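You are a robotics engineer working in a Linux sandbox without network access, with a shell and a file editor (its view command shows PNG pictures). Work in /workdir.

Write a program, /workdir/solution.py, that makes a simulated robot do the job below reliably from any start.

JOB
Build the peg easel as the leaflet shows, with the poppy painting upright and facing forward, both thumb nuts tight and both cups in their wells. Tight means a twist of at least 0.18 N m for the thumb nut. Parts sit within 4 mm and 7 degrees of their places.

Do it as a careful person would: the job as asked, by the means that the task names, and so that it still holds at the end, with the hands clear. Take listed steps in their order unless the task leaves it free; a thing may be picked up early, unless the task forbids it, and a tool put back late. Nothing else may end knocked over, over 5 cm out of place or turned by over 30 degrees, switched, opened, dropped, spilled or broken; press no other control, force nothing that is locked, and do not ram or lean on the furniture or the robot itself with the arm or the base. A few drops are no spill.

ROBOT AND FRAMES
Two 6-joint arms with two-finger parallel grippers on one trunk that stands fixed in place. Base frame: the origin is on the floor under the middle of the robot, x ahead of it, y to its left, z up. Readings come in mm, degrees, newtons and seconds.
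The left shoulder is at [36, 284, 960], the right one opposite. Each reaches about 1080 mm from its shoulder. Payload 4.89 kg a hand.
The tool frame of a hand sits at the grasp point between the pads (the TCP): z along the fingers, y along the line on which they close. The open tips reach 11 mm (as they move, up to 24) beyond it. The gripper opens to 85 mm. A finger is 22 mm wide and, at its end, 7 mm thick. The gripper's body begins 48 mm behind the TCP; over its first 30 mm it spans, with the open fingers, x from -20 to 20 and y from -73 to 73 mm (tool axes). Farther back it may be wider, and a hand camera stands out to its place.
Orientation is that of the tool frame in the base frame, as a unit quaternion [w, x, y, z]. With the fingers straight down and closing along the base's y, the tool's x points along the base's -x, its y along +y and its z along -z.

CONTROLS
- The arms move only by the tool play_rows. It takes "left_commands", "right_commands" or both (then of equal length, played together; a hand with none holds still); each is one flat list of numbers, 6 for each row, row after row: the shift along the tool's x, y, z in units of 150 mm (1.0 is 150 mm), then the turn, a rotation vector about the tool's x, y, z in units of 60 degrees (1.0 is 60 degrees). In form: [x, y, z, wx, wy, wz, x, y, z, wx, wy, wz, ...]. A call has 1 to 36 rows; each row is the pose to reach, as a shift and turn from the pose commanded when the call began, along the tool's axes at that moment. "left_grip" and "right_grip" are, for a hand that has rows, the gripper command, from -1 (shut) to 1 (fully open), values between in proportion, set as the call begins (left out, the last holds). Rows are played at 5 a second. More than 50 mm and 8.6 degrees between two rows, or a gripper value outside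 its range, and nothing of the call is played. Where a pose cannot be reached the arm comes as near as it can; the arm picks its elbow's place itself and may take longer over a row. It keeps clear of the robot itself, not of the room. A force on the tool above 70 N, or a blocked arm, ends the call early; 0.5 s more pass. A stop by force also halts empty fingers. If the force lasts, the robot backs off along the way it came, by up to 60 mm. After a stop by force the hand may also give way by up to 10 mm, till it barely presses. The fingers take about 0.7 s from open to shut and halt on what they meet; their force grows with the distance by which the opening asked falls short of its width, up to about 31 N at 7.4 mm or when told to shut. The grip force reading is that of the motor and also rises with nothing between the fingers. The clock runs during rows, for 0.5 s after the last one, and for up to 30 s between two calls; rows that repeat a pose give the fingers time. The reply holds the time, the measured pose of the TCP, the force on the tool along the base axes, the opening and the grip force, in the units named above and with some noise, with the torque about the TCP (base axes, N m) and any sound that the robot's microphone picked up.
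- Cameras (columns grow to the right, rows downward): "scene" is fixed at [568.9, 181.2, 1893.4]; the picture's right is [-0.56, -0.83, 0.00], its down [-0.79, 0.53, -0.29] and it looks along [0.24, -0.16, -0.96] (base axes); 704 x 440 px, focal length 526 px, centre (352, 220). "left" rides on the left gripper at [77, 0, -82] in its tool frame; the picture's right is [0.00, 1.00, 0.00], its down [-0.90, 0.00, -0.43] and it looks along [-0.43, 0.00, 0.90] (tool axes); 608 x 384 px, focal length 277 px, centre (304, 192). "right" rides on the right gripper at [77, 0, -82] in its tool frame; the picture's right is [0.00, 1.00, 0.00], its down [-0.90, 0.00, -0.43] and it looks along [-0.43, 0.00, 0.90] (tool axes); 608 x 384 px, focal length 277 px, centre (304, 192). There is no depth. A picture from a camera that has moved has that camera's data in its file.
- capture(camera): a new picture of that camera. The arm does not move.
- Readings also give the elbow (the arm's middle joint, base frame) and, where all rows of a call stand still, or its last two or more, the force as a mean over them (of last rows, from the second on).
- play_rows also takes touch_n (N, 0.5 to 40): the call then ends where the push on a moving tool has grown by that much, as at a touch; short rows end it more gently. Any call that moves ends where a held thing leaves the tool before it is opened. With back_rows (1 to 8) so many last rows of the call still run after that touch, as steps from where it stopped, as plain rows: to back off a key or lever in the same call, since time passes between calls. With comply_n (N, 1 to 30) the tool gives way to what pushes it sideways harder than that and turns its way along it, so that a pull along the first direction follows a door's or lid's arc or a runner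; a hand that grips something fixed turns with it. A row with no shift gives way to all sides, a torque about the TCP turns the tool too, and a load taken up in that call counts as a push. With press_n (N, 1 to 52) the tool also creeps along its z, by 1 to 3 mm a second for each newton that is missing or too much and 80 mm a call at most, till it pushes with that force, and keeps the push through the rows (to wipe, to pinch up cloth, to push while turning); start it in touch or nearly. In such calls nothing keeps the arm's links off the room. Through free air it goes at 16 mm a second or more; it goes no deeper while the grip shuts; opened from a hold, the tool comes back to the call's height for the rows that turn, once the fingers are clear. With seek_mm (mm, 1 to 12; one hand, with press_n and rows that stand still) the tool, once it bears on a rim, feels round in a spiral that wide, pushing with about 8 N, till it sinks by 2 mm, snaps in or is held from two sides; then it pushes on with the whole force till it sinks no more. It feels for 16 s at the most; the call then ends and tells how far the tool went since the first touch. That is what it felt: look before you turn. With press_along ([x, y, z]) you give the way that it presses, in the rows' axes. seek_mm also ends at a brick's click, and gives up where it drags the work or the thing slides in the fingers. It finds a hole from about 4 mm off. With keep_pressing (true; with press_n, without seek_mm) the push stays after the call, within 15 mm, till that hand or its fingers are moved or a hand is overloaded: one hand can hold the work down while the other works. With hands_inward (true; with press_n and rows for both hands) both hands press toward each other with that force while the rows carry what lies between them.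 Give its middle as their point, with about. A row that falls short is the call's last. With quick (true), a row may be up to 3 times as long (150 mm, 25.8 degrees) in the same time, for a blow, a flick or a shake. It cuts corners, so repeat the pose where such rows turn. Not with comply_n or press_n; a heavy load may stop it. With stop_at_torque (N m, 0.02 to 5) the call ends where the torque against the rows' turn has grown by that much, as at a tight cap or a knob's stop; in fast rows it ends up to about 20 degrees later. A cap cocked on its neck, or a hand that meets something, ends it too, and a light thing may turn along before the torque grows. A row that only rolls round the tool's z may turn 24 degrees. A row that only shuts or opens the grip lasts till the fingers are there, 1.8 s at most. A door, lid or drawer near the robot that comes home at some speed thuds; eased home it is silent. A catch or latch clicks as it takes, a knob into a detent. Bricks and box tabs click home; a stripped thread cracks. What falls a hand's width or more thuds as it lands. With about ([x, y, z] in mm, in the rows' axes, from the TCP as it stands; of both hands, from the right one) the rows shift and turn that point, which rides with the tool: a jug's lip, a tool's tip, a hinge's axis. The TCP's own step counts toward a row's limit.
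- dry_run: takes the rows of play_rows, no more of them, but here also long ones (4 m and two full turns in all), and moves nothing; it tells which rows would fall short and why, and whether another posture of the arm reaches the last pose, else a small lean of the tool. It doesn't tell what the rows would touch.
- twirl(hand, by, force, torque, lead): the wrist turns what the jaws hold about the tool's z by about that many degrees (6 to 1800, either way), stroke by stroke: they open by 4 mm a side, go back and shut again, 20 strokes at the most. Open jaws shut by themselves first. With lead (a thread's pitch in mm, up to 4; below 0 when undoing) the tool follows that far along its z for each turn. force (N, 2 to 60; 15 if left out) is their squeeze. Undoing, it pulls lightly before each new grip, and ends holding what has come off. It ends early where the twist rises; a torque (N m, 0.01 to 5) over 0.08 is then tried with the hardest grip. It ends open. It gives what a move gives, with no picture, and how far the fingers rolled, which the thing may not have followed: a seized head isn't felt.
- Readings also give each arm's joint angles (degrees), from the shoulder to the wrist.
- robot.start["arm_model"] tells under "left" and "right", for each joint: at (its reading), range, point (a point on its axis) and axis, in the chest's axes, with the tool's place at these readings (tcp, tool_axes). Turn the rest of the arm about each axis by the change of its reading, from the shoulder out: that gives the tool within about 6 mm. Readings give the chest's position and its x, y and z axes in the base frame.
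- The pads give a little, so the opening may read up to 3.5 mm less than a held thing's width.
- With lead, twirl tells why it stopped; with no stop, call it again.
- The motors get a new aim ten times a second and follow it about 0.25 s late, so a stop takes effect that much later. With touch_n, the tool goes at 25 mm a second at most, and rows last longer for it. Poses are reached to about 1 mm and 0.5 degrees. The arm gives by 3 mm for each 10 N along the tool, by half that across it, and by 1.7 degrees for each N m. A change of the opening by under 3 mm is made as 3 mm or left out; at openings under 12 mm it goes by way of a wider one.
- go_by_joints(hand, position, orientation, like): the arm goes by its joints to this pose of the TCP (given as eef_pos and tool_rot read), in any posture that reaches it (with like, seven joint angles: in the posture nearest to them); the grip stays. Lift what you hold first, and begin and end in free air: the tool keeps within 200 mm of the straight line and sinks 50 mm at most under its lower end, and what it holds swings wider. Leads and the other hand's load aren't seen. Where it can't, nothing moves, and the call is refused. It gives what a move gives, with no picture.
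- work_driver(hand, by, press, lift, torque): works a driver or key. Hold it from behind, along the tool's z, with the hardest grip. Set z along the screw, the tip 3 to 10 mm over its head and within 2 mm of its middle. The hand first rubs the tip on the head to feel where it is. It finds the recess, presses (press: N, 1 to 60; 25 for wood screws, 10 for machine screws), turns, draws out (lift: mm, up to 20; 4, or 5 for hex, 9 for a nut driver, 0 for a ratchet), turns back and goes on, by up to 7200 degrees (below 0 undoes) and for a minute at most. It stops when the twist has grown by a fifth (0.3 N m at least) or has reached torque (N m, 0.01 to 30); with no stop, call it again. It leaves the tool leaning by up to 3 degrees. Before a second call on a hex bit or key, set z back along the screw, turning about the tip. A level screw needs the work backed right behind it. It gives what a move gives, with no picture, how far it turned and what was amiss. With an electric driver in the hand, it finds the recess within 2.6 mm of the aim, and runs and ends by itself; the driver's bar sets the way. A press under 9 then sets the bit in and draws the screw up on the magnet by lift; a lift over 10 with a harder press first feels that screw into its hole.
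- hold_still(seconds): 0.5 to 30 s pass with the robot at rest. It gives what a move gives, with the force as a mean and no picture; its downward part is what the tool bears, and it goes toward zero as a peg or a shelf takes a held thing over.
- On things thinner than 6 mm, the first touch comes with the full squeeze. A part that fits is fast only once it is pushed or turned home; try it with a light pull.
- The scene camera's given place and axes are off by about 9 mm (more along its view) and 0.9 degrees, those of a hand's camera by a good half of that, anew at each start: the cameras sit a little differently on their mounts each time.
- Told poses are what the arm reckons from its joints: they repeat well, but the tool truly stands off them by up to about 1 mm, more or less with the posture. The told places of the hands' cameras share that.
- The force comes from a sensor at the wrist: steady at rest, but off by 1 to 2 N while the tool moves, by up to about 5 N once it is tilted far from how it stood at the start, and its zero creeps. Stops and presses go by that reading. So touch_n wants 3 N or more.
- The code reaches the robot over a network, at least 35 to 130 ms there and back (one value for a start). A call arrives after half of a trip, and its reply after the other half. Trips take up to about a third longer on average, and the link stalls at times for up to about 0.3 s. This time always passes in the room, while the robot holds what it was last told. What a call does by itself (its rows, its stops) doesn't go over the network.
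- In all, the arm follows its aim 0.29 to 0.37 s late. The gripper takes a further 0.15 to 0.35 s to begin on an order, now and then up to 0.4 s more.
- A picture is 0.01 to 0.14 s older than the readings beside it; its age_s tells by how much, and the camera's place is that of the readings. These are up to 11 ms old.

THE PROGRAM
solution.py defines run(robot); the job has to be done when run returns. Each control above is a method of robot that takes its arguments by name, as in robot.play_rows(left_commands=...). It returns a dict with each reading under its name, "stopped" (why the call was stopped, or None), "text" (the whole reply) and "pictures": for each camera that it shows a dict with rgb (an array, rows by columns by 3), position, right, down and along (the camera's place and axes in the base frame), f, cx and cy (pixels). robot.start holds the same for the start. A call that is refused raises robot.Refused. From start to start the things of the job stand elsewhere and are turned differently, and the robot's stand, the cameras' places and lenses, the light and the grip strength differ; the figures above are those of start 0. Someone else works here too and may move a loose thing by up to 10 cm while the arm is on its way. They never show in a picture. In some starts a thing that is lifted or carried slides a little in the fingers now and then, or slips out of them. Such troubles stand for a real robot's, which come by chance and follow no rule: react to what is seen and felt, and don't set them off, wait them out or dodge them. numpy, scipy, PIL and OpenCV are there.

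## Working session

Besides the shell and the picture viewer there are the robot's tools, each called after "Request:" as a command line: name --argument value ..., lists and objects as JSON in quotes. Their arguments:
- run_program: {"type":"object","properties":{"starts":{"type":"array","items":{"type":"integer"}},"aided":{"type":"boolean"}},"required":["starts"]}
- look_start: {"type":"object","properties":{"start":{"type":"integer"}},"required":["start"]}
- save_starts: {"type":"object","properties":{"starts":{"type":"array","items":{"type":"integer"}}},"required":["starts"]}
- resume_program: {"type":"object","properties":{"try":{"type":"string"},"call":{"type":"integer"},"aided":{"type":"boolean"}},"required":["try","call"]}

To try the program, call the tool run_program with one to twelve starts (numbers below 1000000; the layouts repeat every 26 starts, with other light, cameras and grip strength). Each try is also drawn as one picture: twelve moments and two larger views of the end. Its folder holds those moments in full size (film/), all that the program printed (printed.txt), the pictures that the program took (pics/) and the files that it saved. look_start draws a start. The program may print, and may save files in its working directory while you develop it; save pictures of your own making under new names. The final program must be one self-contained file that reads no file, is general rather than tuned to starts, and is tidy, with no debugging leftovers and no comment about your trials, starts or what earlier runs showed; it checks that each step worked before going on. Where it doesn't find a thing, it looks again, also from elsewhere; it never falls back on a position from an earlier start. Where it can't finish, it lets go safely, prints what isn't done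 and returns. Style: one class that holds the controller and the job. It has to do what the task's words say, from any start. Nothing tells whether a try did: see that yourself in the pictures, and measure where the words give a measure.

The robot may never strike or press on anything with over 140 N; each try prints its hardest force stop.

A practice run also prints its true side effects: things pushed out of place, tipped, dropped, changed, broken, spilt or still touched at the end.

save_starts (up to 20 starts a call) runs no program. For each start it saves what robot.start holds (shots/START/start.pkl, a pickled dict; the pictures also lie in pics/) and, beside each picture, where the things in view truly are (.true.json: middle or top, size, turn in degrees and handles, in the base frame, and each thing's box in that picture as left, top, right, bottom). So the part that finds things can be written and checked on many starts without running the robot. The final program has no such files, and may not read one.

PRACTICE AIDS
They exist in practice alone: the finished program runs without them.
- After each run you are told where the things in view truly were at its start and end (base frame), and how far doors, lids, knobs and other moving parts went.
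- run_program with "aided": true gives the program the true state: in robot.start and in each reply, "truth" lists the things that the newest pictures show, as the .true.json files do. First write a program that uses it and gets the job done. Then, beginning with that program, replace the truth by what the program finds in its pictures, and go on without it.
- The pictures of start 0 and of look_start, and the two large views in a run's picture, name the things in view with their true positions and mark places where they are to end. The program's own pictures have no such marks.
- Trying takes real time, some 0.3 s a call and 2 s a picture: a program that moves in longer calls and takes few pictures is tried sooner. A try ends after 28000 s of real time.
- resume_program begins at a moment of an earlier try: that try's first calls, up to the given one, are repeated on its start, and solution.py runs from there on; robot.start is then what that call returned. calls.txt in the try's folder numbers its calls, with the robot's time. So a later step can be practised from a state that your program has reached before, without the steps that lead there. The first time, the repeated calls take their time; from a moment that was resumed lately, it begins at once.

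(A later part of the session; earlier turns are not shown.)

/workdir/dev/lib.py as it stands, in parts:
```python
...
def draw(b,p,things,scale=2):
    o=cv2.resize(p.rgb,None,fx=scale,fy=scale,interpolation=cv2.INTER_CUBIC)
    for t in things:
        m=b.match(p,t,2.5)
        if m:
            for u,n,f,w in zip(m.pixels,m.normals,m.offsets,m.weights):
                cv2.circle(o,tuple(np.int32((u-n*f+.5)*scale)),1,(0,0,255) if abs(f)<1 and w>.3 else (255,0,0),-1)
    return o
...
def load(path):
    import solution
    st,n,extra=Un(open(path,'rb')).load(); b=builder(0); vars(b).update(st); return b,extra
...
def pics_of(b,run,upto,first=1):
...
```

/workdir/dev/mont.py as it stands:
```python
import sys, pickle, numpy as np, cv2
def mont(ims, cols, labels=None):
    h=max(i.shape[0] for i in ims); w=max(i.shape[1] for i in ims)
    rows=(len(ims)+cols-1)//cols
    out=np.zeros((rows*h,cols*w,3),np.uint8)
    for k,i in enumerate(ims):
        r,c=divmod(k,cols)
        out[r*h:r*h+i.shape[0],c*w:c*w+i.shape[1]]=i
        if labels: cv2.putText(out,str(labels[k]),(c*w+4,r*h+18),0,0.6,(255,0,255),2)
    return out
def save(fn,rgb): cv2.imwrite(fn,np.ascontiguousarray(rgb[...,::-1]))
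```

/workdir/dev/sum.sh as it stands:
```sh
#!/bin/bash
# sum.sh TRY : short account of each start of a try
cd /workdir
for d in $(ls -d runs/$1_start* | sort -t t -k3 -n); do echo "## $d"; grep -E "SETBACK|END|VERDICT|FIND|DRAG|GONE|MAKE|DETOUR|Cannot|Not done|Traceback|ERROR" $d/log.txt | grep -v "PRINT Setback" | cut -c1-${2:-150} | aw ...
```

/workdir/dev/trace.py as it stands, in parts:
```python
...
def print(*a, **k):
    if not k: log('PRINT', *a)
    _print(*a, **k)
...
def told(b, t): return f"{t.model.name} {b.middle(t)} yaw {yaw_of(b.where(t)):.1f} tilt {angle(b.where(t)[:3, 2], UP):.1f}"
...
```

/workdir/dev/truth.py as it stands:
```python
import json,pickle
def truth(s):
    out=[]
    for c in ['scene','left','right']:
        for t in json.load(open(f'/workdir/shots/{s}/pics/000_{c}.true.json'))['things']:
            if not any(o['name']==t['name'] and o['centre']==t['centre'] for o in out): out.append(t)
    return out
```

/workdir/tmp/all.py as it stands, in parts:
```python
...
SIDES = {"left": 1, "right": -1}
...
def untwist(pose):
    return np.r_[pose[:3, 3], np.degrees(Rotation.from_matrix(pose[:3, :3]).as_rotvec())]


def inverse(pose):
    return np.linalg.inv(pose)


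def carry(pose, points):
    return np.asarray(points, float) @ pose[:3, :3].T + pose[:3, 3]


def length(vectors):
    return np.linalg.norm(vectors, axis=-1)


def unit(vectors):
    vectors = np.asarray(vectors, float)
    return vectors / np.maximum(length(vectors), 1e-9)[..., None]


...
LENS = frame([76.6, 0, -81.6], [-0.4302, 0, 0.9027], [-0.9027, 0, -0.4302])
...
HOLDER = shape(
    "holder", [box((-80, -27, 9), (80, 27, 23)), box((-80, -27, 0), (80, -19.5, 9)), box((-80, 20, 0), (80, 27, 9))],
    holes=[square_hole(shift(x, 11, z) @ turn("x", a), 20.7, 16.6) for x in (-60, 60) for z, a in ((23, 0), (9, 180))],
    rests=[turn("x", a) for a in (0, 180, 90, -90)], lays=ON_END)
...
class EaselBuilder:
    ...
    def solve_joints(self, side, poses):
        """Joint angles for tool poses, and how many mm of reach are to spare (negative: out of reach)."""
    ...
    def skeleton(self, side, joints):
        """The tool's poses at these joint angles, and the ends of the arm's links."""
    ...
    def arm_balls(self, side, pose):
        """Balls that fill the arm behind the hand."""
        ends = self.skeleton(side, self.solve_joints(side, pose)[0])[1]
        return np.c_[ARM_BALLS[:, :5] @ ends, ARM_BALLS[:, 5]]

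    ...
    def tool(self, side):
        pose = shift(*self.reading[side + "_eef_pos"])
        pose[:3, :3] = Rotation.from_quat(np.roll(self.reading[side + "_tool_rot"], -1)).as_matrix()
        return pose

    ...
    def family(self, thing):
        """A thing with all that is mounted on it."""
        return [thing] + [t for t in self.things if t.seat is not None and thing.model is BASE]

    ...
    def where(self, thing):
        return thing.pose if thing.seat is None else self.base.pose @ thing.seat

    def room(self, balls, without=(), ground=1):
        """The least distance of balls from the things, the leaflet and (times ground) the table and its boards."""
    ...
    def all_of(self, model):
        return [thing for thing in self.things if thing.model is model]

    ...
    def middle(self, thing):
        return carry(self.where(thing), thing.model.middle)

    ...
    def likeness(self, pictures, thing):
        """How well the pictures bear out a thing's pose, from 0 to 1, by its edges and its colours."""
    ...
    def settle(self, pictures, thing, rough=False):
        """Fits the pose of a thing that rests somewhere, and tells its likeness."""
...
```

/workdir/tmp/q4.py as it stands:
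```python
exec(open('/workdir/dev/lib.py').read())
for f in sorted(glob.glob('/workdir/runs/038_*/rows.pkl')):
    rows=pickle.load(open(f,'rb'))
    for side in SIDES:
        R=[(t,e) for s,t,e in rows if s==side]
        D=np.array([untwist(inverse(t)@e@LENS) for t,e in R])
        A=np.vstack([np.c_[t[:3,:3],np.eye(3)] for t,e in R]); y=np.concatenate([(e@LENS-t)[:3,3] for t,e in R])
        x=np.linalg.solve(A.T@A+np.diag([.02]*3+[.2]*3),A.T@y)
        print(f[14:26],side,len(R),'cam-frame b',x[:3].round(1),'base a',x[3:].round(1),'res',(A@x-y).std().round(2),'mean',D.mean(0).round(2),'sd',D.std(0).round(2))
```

View /workdir/runs/036_start60/film/11_1863s.png

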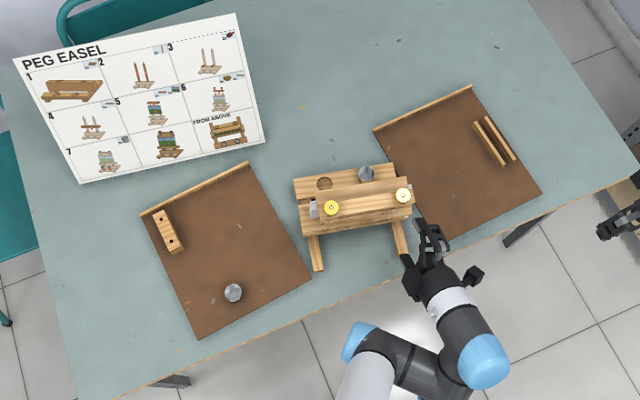

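```bash
cd /workdir && export OMP_NUM_THREADS=1 OPENBLAS_NUM_THREADS=1 && grep -n "leant" runs/028_start15/log.txt runs/029_start15/log.txt | cut -c1-260 | head; ls runs/035_start45/*.pkl | tail -4; sed -n 440,460p runs/035_start45/log.txt | cut -c1-200; cat > tmp/q5.py <<'E'
exec(open('/workdir/dev/lib.py').read())
b,_=load('/workdir/runs/036_start60/c0855_recover.pkl')
print(b.links['right'])
print(b.robot.start['arm_model']['right'])
E
python3 tmp/q5.py
```

```text
runs/028_start15/log.txt:69:[282]     r  {'touch_n': 6} pos [864.2 270.1 801.7] F [ 3.4  1.9 -1.3] T [-0.07  0.23  0.12] gap 22.9  {'the right forearm leant on something, up to 62 N': '', 'hardest press of base, trunk or arm so far': '62 N'}
runs/028_start15/log.txt:70:[283]     r  {'right_grip': -1.0} pos [864.2 270.1 802.2] F [ 3.3  1.7 -1.6] T [-0.02  0.21  0.11] gap 0.0  {'the right forearm leant on something, up to 65 N': '', 'hardest press of base, trunk or arm so far': '65 N'}
runs/029_start15/log.txt:1:[0] {'stopped': None, 'text': "t: 579.6\nleft_eef_pos: [498.7, 470.0, 1042.6]\nleft_tool_rot: [0.001, 0.002, 1.0, -0.001]\nleft_force: [-0.2, 1.9, 0.3]\nleft_torque: [-0.26, -0.04, -0.01]\nleft_finger_gap: 85.1\nleft_gripper_force: 0
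runs/035_start45/c0538_install.pkl
runs/035_start45/c0637_install.pkl
runs/035_start45/c0731_install.pkl
runs/035_start45/c0793_install.pkl
[773]      pegs 1587.2 [[57.9, -3.6, 54.8], [-61.3, -2.8, 55.2]]
[773]   fit base [-0.08  0.    0.04  0.02  0.01  0.01] part [ 0.04 -0.24  0.05 -0.14 -0.33 -0.06] like [0.96 0.87 0.64 0.25] tops [ 0.2  0.2 -0. ] [-0.3 -0.1 -0. ]
[774]     r  {'touch_n': 11} pos [876.2 -59.8 804.3] F [-1.3  2.1  1.4] T [-0.02 -0.03 -0.05] gap 33.7 stopped in row 5 (right hand): TOUCH 
[774]   left 3.2
[775]     r  {'press_n': 13, 'press_along': [-0.13, 0.0, 0.99], 'comply_n': 2} pos [876.1 -59.6 804.1] F [-3.7  2.1 12.9] T [-0.04 -0.1  -0.06] gap 33.7  
[777]      pegs 1592.2 [[58.7, -4.5, 54.5], [-60.5, -4.3, 54.6]]
[778]      pegs 1592.2 [[58.7, -4.5, 54.5], [-60.5, -4.3, 54.6]]
[778]   fit base [-0.03  0.01  0.04  0.02  0.01  0.  ] part [ 0.11 -0.3   0.07  0.35 -0.79 -0.03] like [0.96 0.88 0.62 0.27] tops [ 0.3  0.2 -0. ] [-0.5 -0.1 -0. ]
[779]     r  {'touch_n': 16} pos [875.8 -58.9 803.7] F [-1.8 -0.1 15.6] T [ 0.02  0.11 -0.04] gap 33.7  
[780]   left 2.9
[781]     r  {'press_n': 17, 'press_along': [-0.07, -0.01, 1.0], 'comply_n': 2} pos [875.8 -58.8 803.5] F [ 0.1 -0.3 16.7] T [-0.04 -0.01 -0.06] gap 33.7  
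[783]      pegs 1598.2 [[58.5, -4.3, 54.5], [-60.7, -4.1, 54.7]]
[784]      pegs 1598.2 [[58.5, -4.3, 54.5], [-60.7, -4.1, 54.7]]
[784]   fit base [-0.03  0.01  0.03  0.01 -0.    0.01] part [ 0.02 -0.14 -0.03  0.03 -0.85 -0.02] like [0.95 0.88 0.62 0.27] tops [ 0.4  0.2 -0. ] [-0.4 -0.1 -0. ]
[785]     r  {'touch_n': 21} pos [875.5 -57.  802.4] F [-3.3  2.4 16.9] T [ 0.07  0.04 -0.09] gap 33.7  {'the right forearm leant on something, up to 23 N': ''}
[785]   left 1.6
[790]      pegs 1610.5 [[62.7, -5.3, 55.2], [-55.7, -2.0, 55.1]]
[793]      pegs 1617.0 [[62.7, -5.3, 55.2], [-55.7, -2.0, 55.1]]
[793]   fit base [ 3.01  1.33 -0.71 -0.16  0.24 -1.32] part [ 0.81  0.88  0.12  0.58  0.39 -0.  ] like [0.87 0.84 0.81 0.83] tops [0. 0. 0.] [ 0. -0. -0.]
[793] EXAMINED cup like 0.86 height 0.2 miss [1.3] lean 0.8 HOME
[793]     TRUE dipper cup [698.0, 252.0, 759.0] -57.0 17 on mast [246.2 111.9  23. ]
namespace(root=array([  59.8, -420. ,  960. ]), upper=np.float64(424.98747420202494), fore=np.float64(391.98084035846165), offset=np.float64(134.06222), wrist=np.float64(99.93880094632233), hand=np.float64(242.05048785928497), limits=array([[-170.,  170.],
       [ -95.,  112.],
       [   2.,  164.],
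       [ -66.,  273.],
       [-170.,  170.],
       [-175.,  175.]]))
{'at': [2.17, 7.16, 0.0, 97.92, 105.13, 89.89, 2.21], 'range': [[-170.0, 170.0], [-95.0, 112.0], [0.0, 0.0], [2.0, 164.0], [-66.0, 273.0], [-170.0, 170.0], [-175.0, 175.0]], 'point': [[60.0, -420.0, 0.0], [54.8, -282.1, 0.0], [54.8, -282.1, 0.0], [112.7, -411.0, 421.7], [490.9, -396.7, 319.7], [486.1, -269.8, 319.7], [586.1, -265.8, 219.8]], 'axis': [[0.0, 0.0, 1.0], [-0.0379, 0.9993, 0.0], [0.0, 0.0, 0.0], [-0.0379, 0.9993, 0.0], [0.0379, -0.9993, 0.0], [-0.9993, -0.0379, -0.0008], [0.0008, 0.002, -1.0]], 'slides': [False, False, False, False, False, False, False], 'tcp': [586.2, -265.5, 77.7], 'tool_axes': [[-1.0, 0.0006, -0.0008], [0.0006, 1.0, 0.002], [0.0008, 0.002, -1.0]]}
```

```bash
cd /workdir && export OMP_NUM_THREADS=1 OPENBLAS_NUM_THREADS=1 && ls runs/035_start45/pics | tail -24 | grep json | tr '\n' ' '; echo; ls runs/028_start15/ | grep pkl | tr '\n' ' '; ls runs/028_start15/pics | grep json | tr '\n' ' ' | tail -c 600; sed -n 55,75p runs/028_start15/log.txt | cut -c1-200; grep -n "capture" runs/035_start45/calls.txt | tail -14 | tr '\n' ' '
```

```text
863_left.json 869_left.json 872_left.json 874_left.json 875_right.json 880_left.json 881_right.json 888_left.json 891_left.json 893_left.json 895_right.json 900_scene.json 
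c0029_move.pkl c0029_stock.pkl c0091_drop.pkl c0124_drop.pkl c0160_drop.pkl c0190_drop.pkl c0264_drop.pkl  365_left.json 368_left.json 370_left.json 372_left.json 375_left.json 378_left.json 381_left.json 386_left.json 397_left.json 400_left.json 402_left.json 406_left.json 407_right.json 410_left.json 413_left.json 415_left.json 420_left.json 425_left.json 433_left.json 436_left.json 438_left.json 441_left.json 442_right.json 445_left.json 448_left.json 450_left.json 455_left.json 460_left.json 467_left.json 470_left.json 472_left.json 474_left.json 475_right.json 477_right.json 481_right.json 485_right.json 490_right.json 497_right.json 500_right.json 502_right.json 503_left.json 507_right.json [233]   found cup [772.49 -92.42 768.15] yaw 149.9 tilt 47.9
[237] inspect left upright [813.47  48.19 754.13] yaw -90.0 tilt 89.9 like 0.85 2
[237] grasp left upright cost 3.3 open 34 tip [  0.     3.97 119.06] z [ 0.    0.99 -0.14] x [ 0.   -0.14 -0.99] 
[243]     l  {'touch_n': 6} pos [801.   49.7 773. ] F [-0.7  0.5  0.3] T [-0.06 -0.11  0.02] gap 34.1  
[244]     l  {'left_grip': -1.0} pos [801.   49.5 773.1] F [-0.7  1.1  0.9] T [-0.13  0.    0.01] gap 20.0  
[246]   grip like 0.92 change [ 0.19 -0.08 -0.08  0.02  0.07 -0.06]
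[247] DROP upright at [ 849.79  -88.16 1006.12] row 24 of 33
[248]     l  {'left_grip': -0.2} pos [731.7 -63.7 943.6] F [0.2 0.5 2.9] T [ 0.15  0.44 -0.07] gap 34.1  heard: thud, thud {'heard': 'thud, thud'}
[249]     l  {'left_grip': -1.0} pos [731.8 -63.8 943.7] F [0.2 0.7 2.9] T [ 0.14  0.44 -0.1 ] gap 0.0  
[249] SETBACK in travel : dropped on purpose
[258] LANDED upright ([980.0, -159.0, 748.0], -166.0, 90) from [749.45 -68.79 750.  ]
[264] === test peg
[273] inspect left peg [877.48 282.77 762.18] yaw -20.4 tilt 0.8 like 0.79 3
[273] grasp right peg cost 9.5 open 23 tip [0.31 0.   3.5 ] z [-0.82  0.   -0.57] x [ 0.57  0.   -0.82] 
[282]     r  {'touch_n': 6} pos [864.2 270.1 801.7] F [ 3.4  1.9 -1.3] T [-0.07  0.23  0.12] gap 22.9  {'the right forearm leant on something, up to 62 N': '', 'hardest press of base, trunk or arm so 
[283]     r  {'right_grip': -1.0} pos [864.2 270.1 802.2] F [ 3.3  1.7 -1.6] T [-0.02  0.21  0.11] gap 0.0  {'the right forearm leant on something, up to 65 N': '', 'hardest press of base, trunk or ar
[283]   SHORT right [863.04 268.57 783.49] (np.float64(18.810905841982635), np.float64(1.3146706595856477))
[284]   SHORT right [863.04 268.57 783.49] (np.float64(19.744776291254986), np.float64(1.5629374569436398))
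[285]   SHORT right [834.23 241.27 830.32] (np.float64(18.913451542522715), np.float64(1.1853647618011534))
[285] SETBACK in grasp : the fingers missed the peg
[285] SKIP the fingers missed the peg
798:798 1629.8 s capture 801:801 1634.7 s capture 804:804 1640.5 s capture 809:809 1646.9 s capture 812:812 1653.7 s capture 814:814 1657.5 s capture 815:815 1657.6 s capture 820:820 1666.4 s capture 821:821 1666.4 s capture 828:828 1680.0 s capture 831:831 1685.9 s capture 833:833 1689.5 s capture 835:835 1692.9 s capture 840:840 1704.2 s capture 
```

```bash
cd /workdir && export OMP_NUM_THREADS=1 OPENBLAS_NUM_THREADS=1 && cat > tmp/q5.py <<'E'
exec(open('/workdir/dev/lib.py').read())
def report(b,side,pose):
    j=b.solve_joints(side,pose)[0]; root,bend,end,kn,wr=b.skeleton(side,j)[1]
    ac=unit(kn-end); fo=unit(end-bend); n=np.cross(fo,ac)
    print('joints',j.round(1),'end',end.round(),'room',round(b.room(b.arm_balls(side,pose)),1))
    for t in b.family(b.base):
        P=carry(b.where(t),t.model.cloud)-end; L=np.c_[P@fo,P@ac,P@n]
        A=b.arm_balls(side,pose); d=(length((P+end)[:,None]-A[:,:3])-A[:,3]); i,k=np.unravel_index(d.argmin(),d.shape)
        if d.min()<60: print('  ',t.model.name,round(d.min(),1),'ball',k,'local(fore,across,n)',L[i].round(),'radial',length(L[i,[0,2]]).round())
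for c in ('036_start60/c0855_recover','036_start60/c0870_recover','036_start60/c0883_recover','036_start60/c0896_recover'):
    b,_=load(f'/workdir/runs/{c}.pkl'); print(c,[l for l in b.reading['text'].split('\n') if 'leant' in l]); report(b,'right',b.tool('right'))
b,_=load('/workdir/runs/035_start45/c0793_install.pkl')
for p in pics_of(b,'035_start45',10000,780):
    T=p.told@inverse(LENS)
    if p.side=='right' and length(T[:3,3]-[875.8,-58.8,803.5])<5: print(p.n,T[:3,3]); report(b,'right',T); break
E
python3 tmp/q5.py
```

```text
036_start60/c0855_recover ['the right forearm leant on something, up to 25 N']
joints [ 28.1  52.   59.2 116.   78.1 161.1] end [ 678.  -90. 1080.] room 19.7
   holder 50.6 ball 15 local(fore,across,n) [ 41. -24. -92.] radial 101.0
   upright 27.4 ball 15 local(fore,across,n) [ -6. -74. -61.] radial 61.0
   upright 26.0 ball 16 local(fore,across,n) [ 63.  17. -35.] radial 72.0
   rail 20.2 ball 15 local(fore,across,n) [ 40. -44. -55.] radial 68.0
   nut 20.9 ball 15 local(fore,across,n) [  2. -68. -58.] radial 58.0
   nut 21.5 ball 16 local(fore,across,n) [ 55.  20. -40.] radial 69.0
036_start60/c0870_recover ['the right forearm leant on something, up to 17 N']
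joints [ 27.5  55.9  50.8 106.4  77.3 139.9] end [ 705.  -84. 1086.] room 17.0
   holder 51.2 ball 15 local(fore,across,n) [ 48. -48. -87.] radial 99.0
   upright 42.3 ball 15 local(fore,across,n) [-35. -68. -75.] radial 83.0
   upright 17.6 ball 16 local(fore,across,n) [ 37.  25. -55.] radial 66.0
   rail 23.2 ball 15 local(fore,across,n) [ 19. -29. -71.] radial 73.0
   nut 34.6 ball 15 local(fore,across,n) [-27. -62. -72.] radial 77.0
   nut 17.0 ball 16 local(fore,across,n) [ 32.  32. -59.] radial 67.0
036_start60/c0883_recover ['the right forearm leant on something, up to 21 N']
joints [ 27.5  55.8  50.9 106.6  77.5 139.7] end [ 705.  -85. 1086.] room 16.7
   holder 50.9 ball 15 local(fore,across,n) [ 48. -48. -86.] radial 99.0
   upright 41.6 ball 15 local(fore,across,n) [-34. -67. -75.] radial 82.0
   upright 17.3 ball 16 local(fore,across,n) [ 36.  24. -54.] radial 65.0
   rail 22.9 ball 15 local(fore,across,n) [ 19. -28. -70.] radial 73.0
   nut 34.0 ball 15 local(fore,across,n) [-26. -61. -72.] radial 76.0
   nut 16.8 ball 16 local(fore,across,n) [ 32.  32. -58.] radial 66.0
036_start60/c0896_recover ['the right forearm leant on something, up to 15 N']
joints [ 27.4  55.8  50.8 106.5  77.1 139.8] end [ 705.  -85. 1086.] room 16.9
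   holder 51.1 ball 15 local(fore,across,n) [ 48. -48. -87.] radial 99.0
   upright 41.8 ball 15 local(fore,across,n) [-34. -67. -75.] radial 83.0
   upright 17.4 ball 16 local(fore,across,n) [ 36.  24. -55.] radial 66.0
   rail 23.2 ball 15 local(fore,across,n) [ 19. -28. -71.] radial 73.0
   nut 34.2 ball 15 local(fore,across,n) [-26. -61. -72.] radial 77.0
   nut 17.0 ball 16 local(fore,across,n) [ 32.  33. -58.] radial 67.0
831 [877.16 -59.77 805.16]
joints [ 12.2  67.   35.3 102.4  79.3  90.1] end [ 817. -256. 1043.] room 15.4
   holder 19.2 ball 18 local(fore,across,n) [  9. 179. -52.] radial 53.0
   painting 30.5 ball 18 local(fore,across,n) [ -0. 173. -71.] radial 71.0
   upright 31.4 ball 19 local(fore,across,n) [-20. 199. -51.] radial 55.0
   rail 15.4 ball 19 local(fore,across,n) [-27. 189. -36.] radial 45.0
   nut 22.0 ball 19 local(fore,across,n) [-37. 200. -25.] radial 44.0
```

```bash
cd /workdir && export OMP_NUM_THREADS=1 OPENBLAS_NUM_THREADS=1 && cp -r src tmp/src_bak3 && python3 tmp/q4.py; grep -n "last look" runs/036_start4[7]/log.txt | cut -c1-120 | head -40; for s in 50 60 66; do grep -B2 "no longer" runs/036_start$s/log.txt | grep -E "last look|grasp" | cut -c1-170; done
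```

```text
038_start24/ left 6 cam-frame b [-0.2  0.4  0.2] base a [ 0.4 -0.1  0.1] res 0.13 mean [-0.22  0.6   0.16  0.07 -0.06  0.13] sd [0.4  0.24 0.12 0.03 0.07 0.04]
038_start24/ right 6 cam-frame b [-0.   0.  -1.8] base a [0.2 0.3 0.2] res 0.14 mean [ 0.08  0.18 -2.02  0.02 -0.05  0.1 ] sd [0.22 0.29 0.14 0.05 0.04 0.04]
038_start37/ left 6 cam-frame b [ 0.   0.3 -0. ] base a [0.1 0.8 0.2] res 0.16 mean [ 0.4   0.43 -0.2   0.04 -0.   -0.08] sd [0.41 0.63 0.22 0.04 0.08 0.07]
038_start37/ right 6 cam-frame b [-0.1  0.3  0.2] base a [-0.5 -0.   0.2] res 0.15 mean [-0.08  0.14 -0.06  0.07  0.03 -0.08] sd [0.34 0.33 0.17 0.07 0.08 0.06]
038_start42/ left 6 cam-frame b [-0.1  0.4  0.1] base a [ 0.1 -0.6  0.1] res 0.17 mean [-0.36  0.45  0.09  0.01  0.04 -0.02] sd [0.27 0.5  0.26 0.04 0.03 0.05]
038_start42/ right 6 cam-frame b [-0.   0.2  0.2] base a [0.5 0.1 0.2] res 0.16 mean [-0.    0.45  0.12  0.    0.05  0.02] sd [0.34 0.33 0.24 0.02 0.07 0.02]
038_start5/r left 6 cam-frame b [0.1 1.5 0.1] base a [ 0.4 -0.7  0.1] res 0.2 mean [-0.18  1.66  0.17  0.01 -0.02  0.08] sd [0.42 0.69 0.28 0.06 0.04 0.04]
038_start5/r right 6 cam-frame b [0.  0.4 0.2] base a [0.1 0.2 0.1] res 0.16 mean [ 0.11  0.46  0.12  0.04 -0.02  0.08] sd [0.14 0.3  0.17 0.07 0.07 0.05]
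038_start52/ left 6 cam-frame b [ 0.1  2.8 -0.3] base a [ 0.6  0.2 -0.4] res 0.19 mean [ 0.21  2.94  0.11  0.02  0.02 -0.03] sd [0.54 0.37 0.24 0.05 0.02 0.04]
038_start52/ right 6 cam-frame b [0.1 0.3 0.2] base a [0.  0.2 0.2] res 0.16 mean [ 0.13  0.35 -0.    0.01  0.02 -0.05] sd [0.11 0.25 0.19 0.04 0.06 0.04]
038_start53/ left 6 cam-frame b [-0.1  0.5 -0.4] base a [-0.3  0.8 -0.3] res 0.22 mean [ 0.28  0.25 -0.24  0.01  0.04 -0.08] sd [0.49 0.78 0.17 0.07 0.07 0.06]
038_start53/ right 6 cam-frame b [-0.1  0.3  0.3] base a [-0.4 -0.2  0.4] res 0.15 mean [-0.14  0.34 -0.2  -0.01  0.04 -0.06] sd [0.31 0.33 0.15 0.09 0.04 0.05]
7:[38]   last look base [0.96 0.93 0.9 ] points 361
17:[62]   last look upright [0.82 0.88 0.97] points 103
44:[103]   last look upright [0.85 0.88 0.86] points 103
68:[142]   last look peg [0.8  0.8  0.79 0.81] points 68
84:[182]   last look peg [0.8  0.76 0.79 0.74] points 33
95:[222]   last look peg [0.79 0.76 0.74 0.75] points 42
130:[297]   last look peg [0.76 0.82 0.63 0.77] points 53
164:[358]   last look base [0.92 0.91 0.66] points 370
175:[392]   last look ledge [0.82 0.89 0.91] points 169
201:[443]   last look painting [0.42 0.89 0.44] points 96
225:[493]   last look holder [0.96 0.91 0.18] points 194
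232:[517]   last look holder [0.96 0.91 0.33] points 194
239:[538]   last look holder [0.96 0.91 0.3 ] points 194
246:[561]   last look holder [0.86 0.9  0.32] points 194
254:[585]   last look holder [0.96 0.88 0.28] points 202
261:[606]   last look holder [0.97 0.92 0.28] points 202
268:[628]   last look holder [0.95 0.92 0.53] points 201
293:[675]   last look rail [0.92 0.84 0.96] points 157
315:[713]   last look rail [0.9  0.91 0.14] points 137
330:[740]   last look nut [0.9  0.68 0.91 0.87] points 64
403:[834]   last look nut [0.88 0.87 0.9  0.89] points 64
476:[926]   last look cup [0.74 0.82 0.71 0.66] points 30
511:[973]   last look cup [0.8  0.82 0.85 0.83] points 30
[147] grasp left peg cost 6.1 open 23 tip [0.31 0.   3.5 ] z [-0.82  0.   -0.57] x [-0.57  0.    0.82] 
[152]   last look peg [0.83 0.8  0.   0.  ] points 51
[152] SETBACK in grasp : the peg is no longer where it was
[256] grasp left peg cost 5.1 open 30 tip [0.  0.  3.5] z [-0.34  0.   -0.94] x [-0.94  0.    0.34] 
[261]   last look peg [0.75 0.53 0.71 0.29] points 36
[261] SETBACK in grasp : the peg is no longer where it was
[278] grasp left peg cost 5.2 open 30 tip [0.  0.  3.5] z [-0.34  0.   -0.94] x [-0.94  0.    0.34] 
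[283]   last look peg [0.75 0.53 0.69 0.25] points 29
[283] SETBACK in grasp : the peg is no longer where it was
[482] grasp right painting cost 1.2 open 30 tip [  0.   0. 113.] z [ 0.  0. -1.] x [1. 0. 0.] 
[486]   last look painting [0.86 0.02 0.27] points 96
[486] SETBACK in grasp : the painting is no longer where it was
```

```bash
cd /workdir && cat dev/fake.py dev/fake1.sh dev/fakeshow.sh; dev/sum.sh 036 170 14
```

```text
# kinematic stand-in: no vision, no physics; checks row limits, reach and clearance of everything that is played
exec(open('/workdir/dev/lib.py').read())
def layout(s):
    T=truth(s%26); g=lambda n:[t for t in T if n in t['name'] and 'board' not in t['name']]
    at=lambda m,t,R: shift(*t['centre'])@turn('z',t['yaw'])@R@shift(*-m.middle)
    out=[(BASE,shift(*g('base')[0]['centre'][:2],740)@turn('z',g('base')[0]['yaw']))]
    u=max(g('easel upright'),key=lambda t:t['centre'][1]); L=shift(*u['centre'][:2],740)@turn('z',u['yaw']+90)@shift(-3,40)
    p=g('poppy')[0]; R=shift(*p['centre'][:2],740)@turn('z',p['yaw']+180)@shift(0,95)
    out+=[(BOARD,L),(BOARD,R),(BLOCK,L@shift(80,90,6)),(PAINTING,at(PAINTING,p,EYE)),(RACK,at(PAINTING,p,EYE))]
    out+=[(UPRIGHT,at(UPRIGHT,t,turn('x',-90))) for t in g('easel upright')]
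    def edge_tilt(t):
        c=np.array(t['centre']); best=None
        for B in (L,R):
            q=carry(inverse(B),c)
            for k,h in ((0,150),(1,130)):
                d=abs(abs(q[k])-h)+max(abs(q[1-k])-280+h,0)
                if best is None or d<best[0]: best=(d,B[:3,k]*np.sign(q[k]))
        return spin(np.cross(UP,best[1])*t['tilt'])
    for m,n in ((LEDGE,'ledge'),(HOLDER,'holder'),(RAIL,'rail'),(CUP,'cup')):
        out+=[(m,shift(*t['centre'])@edge_tilt(t)@turn('z',t['yaw'])@shift(*-m.middle)) for t in g(n)]
    out+=[(PEG,at(PEG,t,turn('x',t['tilt']))) for t in g('peg')]+[(NUT,at(NUT,t,turn('x',t['tilt']))) for t in g('nut')]
    x=(L[0,3]+R[0,3])/2
    return out,min((610,660,710),key=lambda n:abs(n+200-x)),x+170
class Pk(pickle.Pickler):
    def persistent_id(self,o): return next((m.name for m in MODELS.values() if m is o),None)
def resume(s,k):
    b=Fake(s); vars(b).update(Un(open(f'/workdir/tmp/f{s}_{k}.pkl','rb')).load()); b.t0=time.time(); return b,b.tasks[k]
class Fake(EaselBuilder):
    verbose=True; views=None
    def __init__(self,s):
        super().__init__(types.SimpleNamespace(start=pickle.load(open(f'/workdir/shots/{s%26}/start.pkl','rb'))))
        self.s=s; self.n=self.pics=self.rows=0; self.notes=[]; self.w=0; self.true_aim=dict(self.aim); self.t0=time.time(); self.target=None; self.off=0; self.hi=0
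    def note(self,*a):
        self.notes.append(' '.join(map(str,a)))
        if self.verbose: print(f'  [{self.n} {time.time()-self.t0:.0f}s]',*a,flush=True)
    def take_stock(self):
        T,self.table.near,self.table.far=layout(self.s); self.things=[self.new_thing(m,p) for m,p in T]; self.base=self.things[0]
    def call(self,control,**a):
        self.n+=1; reply={'stopped':None,'text':''}
        if control=='twirl':
            for t in self.all_of(NUT):
                if t.seat is not None: t.seat=t.meant
            self.put(a['hand'],self.aim[a['hand']]@shift(z=0)); return {'stopped':'twist','fingers rolled':10}
        for side in SIDES:
            if side+'_commands' in a:
                rows=np.reshape(a[side+'_commands'],(-1,6))*[150,150,150,60,60,60]; poses=[self.true_aim[side]]+[self.true_aim[side]@twist(r) for r in rows]; self.rows+=len(rows)
                st=np.array([apart(p,q) for p,q in zip(poses,poses[1:])]).max(0); rolls=np.abs(rows[:,[0,1,3,4]]).max()==0
                if st[0]>50 or st[1]>(24 if rolls else 8.6): self.note('!ROW',st)
                if 'stop_at_torque' in a:
                    self.strokes=getattr(self,'strokes',0)+1
                    if self.strokes%7==0: reply['stopped']='torque'
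                j,sp=self.solve_joints(side,poses[1:])
                if sp.min()<-3: self.note('!REACH',side,sp.min().round(),j[np.argmin(sp)].round(),poses[-1][:3,3])
                if side+'_grip' in a: self.reading[side+'_finger_gap']=(a[side+'_grip']+1)*42.5 or self.w
                h=self.held[side]; other=self.other_arm(side); skip=[self.target,getattr(self,'nut',None)]+(self.family(h) if h else [])
                for p in poses[1:]:
                    B=self.body(side,p,self.gap(side)); r=self.room(B,skip); o=self.between(self.body(side,p,self.gap(side),self.load(side)),other)
                    if r<-1 or o<0: self.note('!HIT',side,round(r,1),round(o,1),why(self,side,[p,p],self.gap(side),skip),sys._getframe(3).f_code.co_name); break
                    if h:
                        c=carry(p@h.grip,h.model.middle); self.off+=c[0]<self.table.near+10; self.hi+=1
                self.put(side,poses[-1])
        for side,thing in self.held.items():
            if thing: thing.pose=self.tool(side)@thing.grip
        return reply
    def put(self,side,p):
        self.true_aim[side]=p; self.reading[side+'_eef_pos']=p[:3,3]; self.reading[side+'_tool_rot']=np.roll(Rotation.from_matrix(p[:3,:3]).as_quat(),1)
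    def capture(self,side):
        self.n+=1; self.pics+=1; o=OTHER[side]
        return Record(side=side,rgb=np.zeros((384,608,3),np.uint8),f=277,gap=self.gap(side),layers={},centre=np.array([304,192.]),told=self.aim[side]@LENS,error=EYE,tools=dict(self.aim),other=self.body(o,self.aim[o],self.gap(o)))
    def fit(self,*a,**k): pass
    def likeness(self,*a): return .9
    def agreement(self,*a,**k): return .9,100
    def fit_seat(self,*a): return .9
    def fit_grip(self,*a): return .9
    def grasp(self,t,plan,pics):
        self.w=plan.grasp.width; self.target=t
        self.note('grasp',plan.side,t.model.name,round(plan.cost,1),'open',plan.opening,'z',plan.grasp.pose[:3,2],'DETOUR'*hasattr(plan,'place'),len(pics)); super().grasp(t,plan,pics)
    def push_home(self,task): self.w=0; self.target=task.part; super().push_home(task)
    def tighten(self,task,pictures):
        self.w=54; self.target=self.all_of(LEDGE)[0]; self.nut=task.part; super().tighten(task,pictures); self.nut=None
    def choose_hands(self,task):
        p=super().choose_hands(task); self.note('hands',p.side,'end',p.end,'cost',round(p.cost,1),'z',p.grasp.pose[:3,2],'x',p.grasp.pose[:3,0]); return p
    def advance(self,side,task,height,force,step=3):
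        super().advance(side,task,max(height,self.stop_short(task,self.held[side].grip,self.held[side].width)),force,step)
    def watch(self,side,task,earlier=()):
        r=super().watch(side,task,earlier)
        if not r: self.note('?no watch',task.model.name)
        return r
    def observe(self,side,earlier=(),afresh=True):
        P=super().observe(side,earlier,afresh); task=self.now
        m=np.vstack([carry(self.held[side].pose,ring(15,8)[0]+q-d*UP) for q in task.mouths for d in task.depths])
        if self.views is not None and afresh: self.views.append([render(self,p) for p in P[:2]])
        self.seen.append([f"{self.in_sight(p,m).mean():.1f}@{length(p.told[:3,3]-m.mean(0)):.0f}" for p in P if p.side!=side]); return P
    def install(self,task):
        self.now=task; self.seen=[]; self.snap(); n,p,r=self.n,self.pics,self.rows; self.off=self.hi=0; super().install(task)
        self.note('done',task.model.name,'calls',self.n-n,'pics',self.pics-p,'rows',self.rows-r,'held',self.hi,'off',self.off,self.seen[:3])
    def snap(self):
        k=sum(t.done for t in self.tasks)
        with open(f'/workdir/tmp/f{self.s}_{k}.pkl','wb') as f: Pk(f).dump({k:v for k,v in vars(self).items() if k not in('robot','views')})
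    def route(self,side,goal,*a,**k):
        t=time.time(); r=super().route(side,goal,*a,**k)
        if time.time()-t>2.5: self.note('?slow route',side,r is not None,f'{time.time()-t:.0f}s',self.aim[side][:3,3].round(),goal[:3,3].round(),goal[:3,2],sys._getframe(1).f_code.co_name,[round(self.free_room(side,p,self.other_arm(side))) for p in (self.aim[side],goal)])
        return r
    def recover(self,*a,**k): self.note('!RECOVER'); super().recover(*a,**k)
    def move_base(self,*a): r=super().move_base(*a); self.note('?base at',r,self.base.pose[:2,3],round(yaw_of(self.base.pose)),'near',self.table.near); return r
def render(b,p,scale=1):
    o=np.full((384,608,3),255,np.uint8); o[b.layer(p,'fingers')>0]=90
    u,d=project(p,p.told,p.other[:,:3])
    for (x,y),z,r in zip(u,d,p.other[:,3]):
        if z>r+5 and abs(x)<3000 and abs(y)<3000: cv2.circle(o,(int(x),int(y)),int(r*p.f/z),(170,170,220),1)
    for t in b.things:
        pose=b.pose_in(p,t); P=carry(pose,outline(t.model,carry(inverse(pose),p.told[:3,3]),p.f)[0]); P=P[b.in_sight(p,P,t)]
        for x,y in project(p,p.told,P)[0]: cv2.circle(o,(int(x),int(y)),1,(255,0,0) if any(t is h for h in b.held.values()) else (0,0,0),-1)
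    return o
if __name__=='__main__':
    S=[int(a) for a in sys.argv[1:]]
    for s in S:
        b=Fake(s); b.verbose=len(S)==1; print('start',s); b.run()
        print('  calls',b.n,'pics',b.pics,'rows',b.rows,f'{time.time()-b.t0:.0f}s',*['\n     '+n for n in b.notes if n[0] in '!?' or 'DETOUR' in n][:12],flush=True)
#!/bin/bash
cd /workdir; export OMP_NUM_THREADS=1 OPENBLAS_NUM_THREADS=1
for s in "$@"; do python3 dev/fake.py $s > tmp/fake_$s.txt 2>&1; done
#!/bin/bash
cd /workdir
for s in "$@"; do awk '/^  calls/{f=1} f||/^(start|Setback|Cannot|Not done|Traceback|[A-Za-z]*Error)/' tmp/fake_$s.txt | grep -vE "set_down|dab$" | cut -c1-190; done
## runs/036_start47
[147] SETBACK in bring : the peg sits badly in the fingers
[187] SETBACK in grasp : the fingers missed the peg
[204] FIND AGAIN peg [756.95 450.03 748.45] yaw 179.3 tilt 87.7
[493] SETBACK in grasp : the holder is no longer where it was
[713] SETBACK in grasp : the rail is no longer where it was
[1031] END t 2149.1 real 2550 pics 289
[1031] VERDICT OK upr 1.1 | upr 0.3 | peg 0.6 | peg 1.2 | led 1.6 | pai 1.8 | hol 1.0 | rai 2.6 | nut 0.4 | nut 1.4 | cup 1.0 | cup 0.9
## runs/036_start48
[255] grasp left peg cost 18.0 open 30 tip [-5.5  0.  -3. ] z [-1.  0. -0.] x [-0.  0.  1.] DETOUR
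[582] FIND AGAIN cup [652.   260.44 759.85] yaw -0.1 tilt 18.9
[906] END t 1949.3 real 2818 pics 258
[906] VERDICT OK upr 0.7 | upr 0.8 | peg 0.8 | peg 0.5 | led 0.7 | pai 2.0 | hol 1.4 | rai 2.2 | nut 0.8 | nut 1.4 | cup 0.6 | cup 0.9
## runs/036_start49
[424] FIND AGAIN cup [ 651.47 -298.03  760.92] yaw -0.0 tilt 18.2
[829] END t 1700.9 real 2229 pics 249
[829] VERDICT OK upr 0.8 | upr 0.5 | peg 1.4 | peg 0.9 | led 0.7 | pai 0.9 | hol 1.0 | rai 1.4 | nut 0.7 | nut 0.7 | cup 0.6 | cup 1.4
## runs/036_start50
[152] SETBACK in grasp : the peg is no longer where it was
[245] SETBACK in bring : the peg sits badly in the fingers
[881] END t 1881.5 real 2570 pics 250
[881] VERDICT OK upr 0.3 | upr 1.7 | peg 1.3 | peg 0.8 | led 1.6 | pai 2.0 | hol 1.8 | rai 2.6 | nut 2.2 | nut 0.5 | cup 2.2 | cup 1.1
## runs/036_start51
[245] grasp left peg cost 23.5 open 12.4 tip [ -1.74   0.   -13.  ] z [-0.94  0.    0.34] x [0.34 0.   0.94] DETOUR
[821] END t 1657.5 real 2315 pics 240
[821] VERDICT OK upr 0.4 | upr 0.7 | peg 1.0 | peg 1.3 | led 1.1 | pai 1.0 | hol 1.3 | rai 1.9 | nut 0.5 | nut 1.3 | cup 1.0 | cup 0.6
## runs/036_start52
[70] SETBACK in grasp : the fingers met something on their way to the upright
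[408] SETBACK in grasp : the fingers met something on their way to the peg
[591] PRINT Cannot go on: too many setbacks.
[594] PRINT Not done: peg, peg, ledge, painting, holder, rail, nut, nut, cup, cup
[594] END t 1254.6 real 1193 pics 147
[594] VERDICT FAILED upr 0.2 | upr 0.8 | peg UNSEEN | peg UNSEEN | ledge UNSEEN | painting UNSEEN | holder UNSEEN | rail UNSEEN | nut UNSEEN | nut UNSEEN | cup UNSEEN | c
## runs/036_start53
[256] grasp left peg cost 15.7 open 58 tip [ 5.  6. -4.] z [ 0.  1. -0.] x [ 1. -0.  0.] DETOUR
[424] FIND AGAIN painting [ 780.97 -488.91  808.21] yaw 175.9 tilt 3.4
[487] FIND AGAIN cup [ 658.   -351.39  761.01] yaw 0.5 tilt 23.0
[499] FIND AGAIN cup [ 653.92 -350.76  757.86] yaw 179.4 tilt 174.6
[892] END t 1885.4 real 2537 pics 259
[892] VERDICT OK upr 0.9 | upr 0.5 | peg 2.9 | peg 1.3 | led 0.5 | pai 1.6 | hol 0.5 | rai 0.9 | nut 0.8 | nut 1.8 | cup 0.6 | cup 1.3
## runs/036_start54
[777] END t 1604.1 real 2162 pics 222
[777] VERDICT OK upr 1.0 | upr 0.8 | peg 2.2 | peg 0.6 | led 0.9 | pai 1.3 | hol 0.4 | rai 1.1 | nut 0.5 | nut 0.5 | cup 0.4 | cup 1.7
## runs/036_start57
[824] END t 1643.7 real 2237 pics 240
[824] VERDICT OK upr 0.9 | upr 1.0 | peg 1.8 | peg 0.6 | led 1.4 | pai 1.0 | hol 0.5 | rai 1.3 | nut 1.0 | nut 0.8 | cup 0.7 | cup 0.6
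## runs/036_start58
[42] SETBACK in move_base : the base was stopped on its way
[50] FIND AGAIN base [775.95 -50.03 768.77] yaw -123.6 tilt 0.0
[415] SETBACK in travel : the right arm was stopped: stopped in row 12 (right hand): the held thing left the tool; the commanded pose is now the measured one
[539] FIND AGAIN nut [789.77 312.56 752.57] yaw -127.5 tilt 1.9
[546] FIND AGAIN rail [849.75 270.33 754.43] yaw -0.2 tilt 0.7
[605] FIND AGAIN cup [647.54 285.42 758.45] yaw 0.5 tilt 14.2
[721] grasp left nut cost 11.3 open 40 tip [-3.   0.  11.5] z [-0.82  0.   -0.57] x [ 0.57  0.   -0.82] DETOUR
[923] END t 1842.2 real 2434 pics 268
[923] VERDICT OK upr 0.4 | upr 1.4 | peg 1.0 | peg 1.8 | led 0.6 | pai 1.6 | hol 1.5 | rai 1.2 | nut 1.9 | nut 1.3 | cup 1.0 | cup 0.7
## runs/036_start60
[261] SETBACK in grasp : the peg is no longer where it was
[449] FIND AGAIN painting [ 796.51 -488.62  810.91] yaw -176.7 tilt 0.1
[855] SETBACK in travel : the right arm was stopped: the arm leant on something
[856] SETBACK in recover : the right arm was stopped: the arm leant on something
[897] PRINT Cannot go on: too many setbacks.
[899] PRINT Not done: cup
[899] END t 1863.0 real 2482 pics 257
[899] VERDICT FAILED upr 0.5 | upr 0.6 | peg 0.4 | peg 0.4 | led 1.4 | pai 1.8 | hol 1.1 | rai 2.0 | nut 0.6 | nut 0.5 | cup 0.6 | cup UNSEEN
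## runs/036_start66
[34] MAKE ROOM
[95] SETBACK in check_hold : the upright has left the fingers
[103] FIND AGAIN upright [862.83 204.15 748.  ] yaw 0.0 tilt 90.0
[176] SETBACK in travel : the left arm was stopped: stopped in row 7 (left hand): the held thing left the tool; the commanded pose is now the measured one
[185] FIND AGAIN upright [842.77 130.05 748.  ] yaw 0.0 tilt 90.0
[486] SETBACK in grasp : the painting is no longer where it was
[832] grasp left nut cost 11.1 open 40 tip [-3.   0.   7.2] z [-0.42  0.   -0.91] x [ 0.91  0.   -0.42] DETOUR
[1042] END t 2068.4 real 2695 pics 287
[1042] VERDICT OK upr 0.3 | upr 1.3 | peg 2.1 | peg 1.4 | led 0.8 | pai 1.4 | hol 1.4 | rai 1.2 | nut 1.9 | nut 1.7 | cup 0.3 | cup 0.8
```

```bash
cd /workdir && export OMP_NUM_THREADS=1 OPENBLAS_NUM_THREADS=1 && sed -n 220,270p runs/036_start47/log.txt | cut -c1-170; ls runs/036_start47/pics | grep png | awk -F_ '$1>500 && $1<600' | tr '\n' ' '; ls runs/036_start47/*.pkl | tr '\n' ' '; sed -n 488,494p runs/036_start47/calls.txt
```

```text
[482] EXAMINED painting like 0.9 height -0.5 miss [0.4 0.2] lean 0.2 HOME
[482]     TRUE poppy field painting [778.0, 46.0, 908.0] 93.0 12 on mast [ -1.7 -17.8 148. ]
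[482] === install holder t 956.6 real 1150
[489] inspect right holder [ 907.23 -239.61  756.46] yaw 1.6 tilt 0.1 like 0.93 2
[489] grasp right holder cost 1.5 open 68 tip [0. 0. 3.] z [ 0.  0. -1.] x [-1.  0. -0.] 
[493]   last look holder [0.96 0.91 0.18] points 194
[493] SETBACK in grasp : the holder is no longer where it was
[493] PRINT Setback: the holder is no longer where it was.
[504] inspect left base [798.79  48.91 769.23] yaw 93.0 tilt 0.1 like 0.94 2
[504] === install holder t 1007.1 real 1187
[510] inspect right holder [ 906.95 -239.84  756.49] yaw 1.4 tilt 0.6 like 0.95 2
[510] grasp right holder cost 1.5 open 68 tip [0. 0. 3.] z [ 0.  0. -1.] x [-1.  0. -0.] 
[517]   last look holder [0.96 0.91 0.33] points 194
[517] SETBACK in grasp : the holder is no longer where it was
[517] PRINT Setback: the holder is no longer where it was.
[525] inspect left base [798.73  48.76 769.42] yaw 93.0 tilt 0.0 like 0.96 2
[525] === install holder t 1057.4 real 1223
[531] inspect right holder [ 906.7  -239.8   756.56] yaw 1.4 tilt 0.7 like 0.95 2
[531] grasp right holder cost 2.7 open 68 tip [0. 0. 3.] z [ 0.  0. -1.] x [-1.  0. -0.] 
[538]   last look holder [0.96 0.91 0.3 ] points 194
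[538] SETBACK in grasp : the holder is no longer where it was
[538] PRINT Setback: the holder is no longer where it was.
[547] inspect left base [798.8   48.59 769.3 ] yaw 93.0 tilt 0.1 like 0.95 2
[547] === install holder t 1108.7 real 1260
[553] inspect right holder [ 906.92 -239.86  756.85] yaw 1.4 tilt 0.8 like 0.94 2
[553] grasp right holder cost 2.4 open 68 tip [0. 0. 3.] z [ 0.  0. -1.] x [-1.  0. -0.] 
[561]   last look holder [0.86 0.9  0.32] points 194
[561] SETBACK in grasp : the holder is no longer where it was
[561] PRINT Setback: the holder is no longer where it was.
[562]   SHORT right [ 500. -470. 1040.] (np.float64(3.036445290137858), np.float64(0.3437736457600319))
[570] inspect left base [798.9   48.73 769.18] yaw 93.0 tilt 0.1 like 0.95 2
[570] === install holder t 1160.7 real 1298
[577] inspect right holder [ 907.22 -239.89  756.35] yaw 1.4 tilt 0.6 like 0.96 2
[577] grasp right holder cost 3.0 open 68 tip [18.42  0.    6.76] z [ 0.34  0.   -0.94] x [-0.94  0.   -0.34] 
[585]   last look holder [0.96 0.88 0.28] points 202
[585] SETBACK in grasp : the holder is no longer where it was
[585] PRINT Setback: the holder is no longer where it was.
[593] inspect left base [799.12  48.77 769.15] yaw 93.0 tilt 0.1 like 0.95 2
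[593] === install holder t 1213.3 real 1334
[599] inspect right holder [ 907.   -239.83  756.48] yaw 1.5 tilt 0.6 like 0.96 2
[599] grasp right holder cost 3.0 open 68 tip [1.74 0.   4.91] z [ 0.17  0.   -0.98] x [-0.98  0.   -0.17] 
[606]   last look holder [0.97 0.92 0.28] points 202
[606] SETBACK in grasp : the holder is no longer where it was
[606] PRINT Setback: the holder is no longer where it was.
[615] inspect left base [798.91  48.69 769.25] yaw 93.0 tilt 0.1 like 0.95 2
[615] === install holder t 1265.7 real 1371
[621] inspect right holder [ 906.96 -239.94  756.64] yaw 1.5 tilt 0.5 like 0.95 2
[621] grasp right holder cost 2.5 open 68 tip [-15.   0.   3.] z [ 0.  0. -1.] x [-1.  0. -0.] 
[628]   last look holder [0.95 0.92 0.53] points 201
[630]     r  {'touch_n': 6} pos [ 892.  -240.9  768.9] F [ 0.9  0.7 -1. ] T [-0.1   0.12  0.01] gap 67.9  
[631]     r  {'right_grip': -1.0} pos [ 891.9 -240.8  769. ] F [ 0.6 -0.1 -1.2] T [0.03 0.   0.02] gap 53.9  
501_right.png 505_right.png 506_left.png 514_right.png 515_left.png 518_right.png 519_left.png 521_right.png 522_left.png 527_left.png 531_left.png 537_right.png 539_right.png 543_right.png 550_left.png 554_left.png 557_right.png 561_right.png 568_right.png 572_left.png 576_left.png 579_right.png 582_right.png 590_right.png 595_left.png 599_left.png runs/036_start47/c0028_move.pkl runs/036_start47/c0028_stock.pkl runs/036_start47/c0053_install.pkl runs/036_start47/c0093_install.pkl runs/036_start47/c0132_install.pkl runs/036_start47/c0147_recover.pkl runs/036_start47/c0153_install.pkl runs/036_start47/c0153_recover.pkl runs/036_start47/c0169_install.pkl runs/036_start47/c0187_recover.pkl runs/036_start47/c0197_install.pkl runs/036_start47/c0282_install.pkl runs/036_start47/c0347_move.pkl runs/036_start47/c0382_install.pkl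 runs/036_start47/c0433_install.pkl runs/036_start47/c0482_install.pkl runs/036_start47/c0493_recover.pkl runs/036_start47/c0504_install.pkl runs/036_start47/c0517_recover.pkl runs/036_start47/c0525_install.pkl runs/036_start47/c0538_recover.pkl runs/036_start47/c0547_install.pkl runs/036_start47/c0561_recover.pkl runs/036_start47/c0570_install.pkl runs/036_start47/c0585_recover.pkl runs/036_start47/c0593_install.pkl runs/036_start47/c0606_recover.pkl runs/036_start47/c0615_install.pkl runs/036_start47/c0666_install.pkl runs/036_start47/c0713_recover.pkl runs/036_start47/c0723_install.pkl runs/036_start47/c0728_install.pkl runs/036_start47/c0823_install.pkl runs/036_start47/c0914_install.pkl runs/036_start47/c0961_install.pkl 488 969.8 s play_rows
489 969.9 s capture
490 972.2 s play_rows
491 976.2 s play_rows
492 979.1 s play_rows
493 979.2 s capture
494 983.2 s play_rows
```

```bash
cd /workdir && export OMP_NUM_THREADS=1 OPENBLAS_NUM_THREADS=1 && cat > tmp/q6.py <<'E'
exec(open('/workdir/dev/lib.py').read())
b,_=load('/workdir/runs/036_start47/c0493_recover.pkl')
print([untwist(b.mount[s]) for s in SIDES])
P=pics_of(b,'036_start47',543,537); P[-1].gap=68
t=b.all_of(HOLDER)[0]
print([round(b.likeness([p],t),2) for p in P],b.middle(t))
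save(mont([draw(b,p,[t],1) for p in P],3),'/workdir/tmp/a.png') if 0 else cv2.imwrite('/workdir/tmp/a.png',np.vstack([np.hstack([draw(b,p,[t],1) for p in P[:2]]),draw(b,P[2],[t],2)])[...,::-1])
s=t.pose
print(b.settle(P[-1:],t,True),untwist(inverse(s)@t.pose),[round(b.likeness([p],t),2) for p in P])
for p in P: print(p.told[:3,3],p.f)
E
python3 tmp/q6.py; head -3 runs/036_start47/log.txt | cut -c1-250
```

```text
[array([ 0.93, -0.64,  6.4 ,  0.04,  0.45, -0.22]), array([ 0.85, -8.43, -7.13, -0.29,  0.44,  0.09])]
[np.float64(0.96), np.float64(0.91), np.float64(0.18)] [ 907.01 -239.79  756.4 ]
0.9540653848606815 [-0.57 -1.09 -1.03  0.77 -0.54  0.08] [np.float64(0.77), np.float64(0.23), np.float64(0.95)]
[ 910.7 -130.8  949. ] 277.4
[ 947.1 -366.1  936.7] 277.4
[ 830.2 -241.4  909.4] 277.4
[0] survey; known []
[28] stock namespace(height=740.0, near=np.float64(660.5803275776275), far=np.float64(1034.5803275776275)) [array([ 0.93, -0.64,  6.4 ,  0.04,  0.45, -0.22]), array([ 0.85, -8.43, -7.13, -0.29,  0.44,  0.09])]
[28] === move base
```

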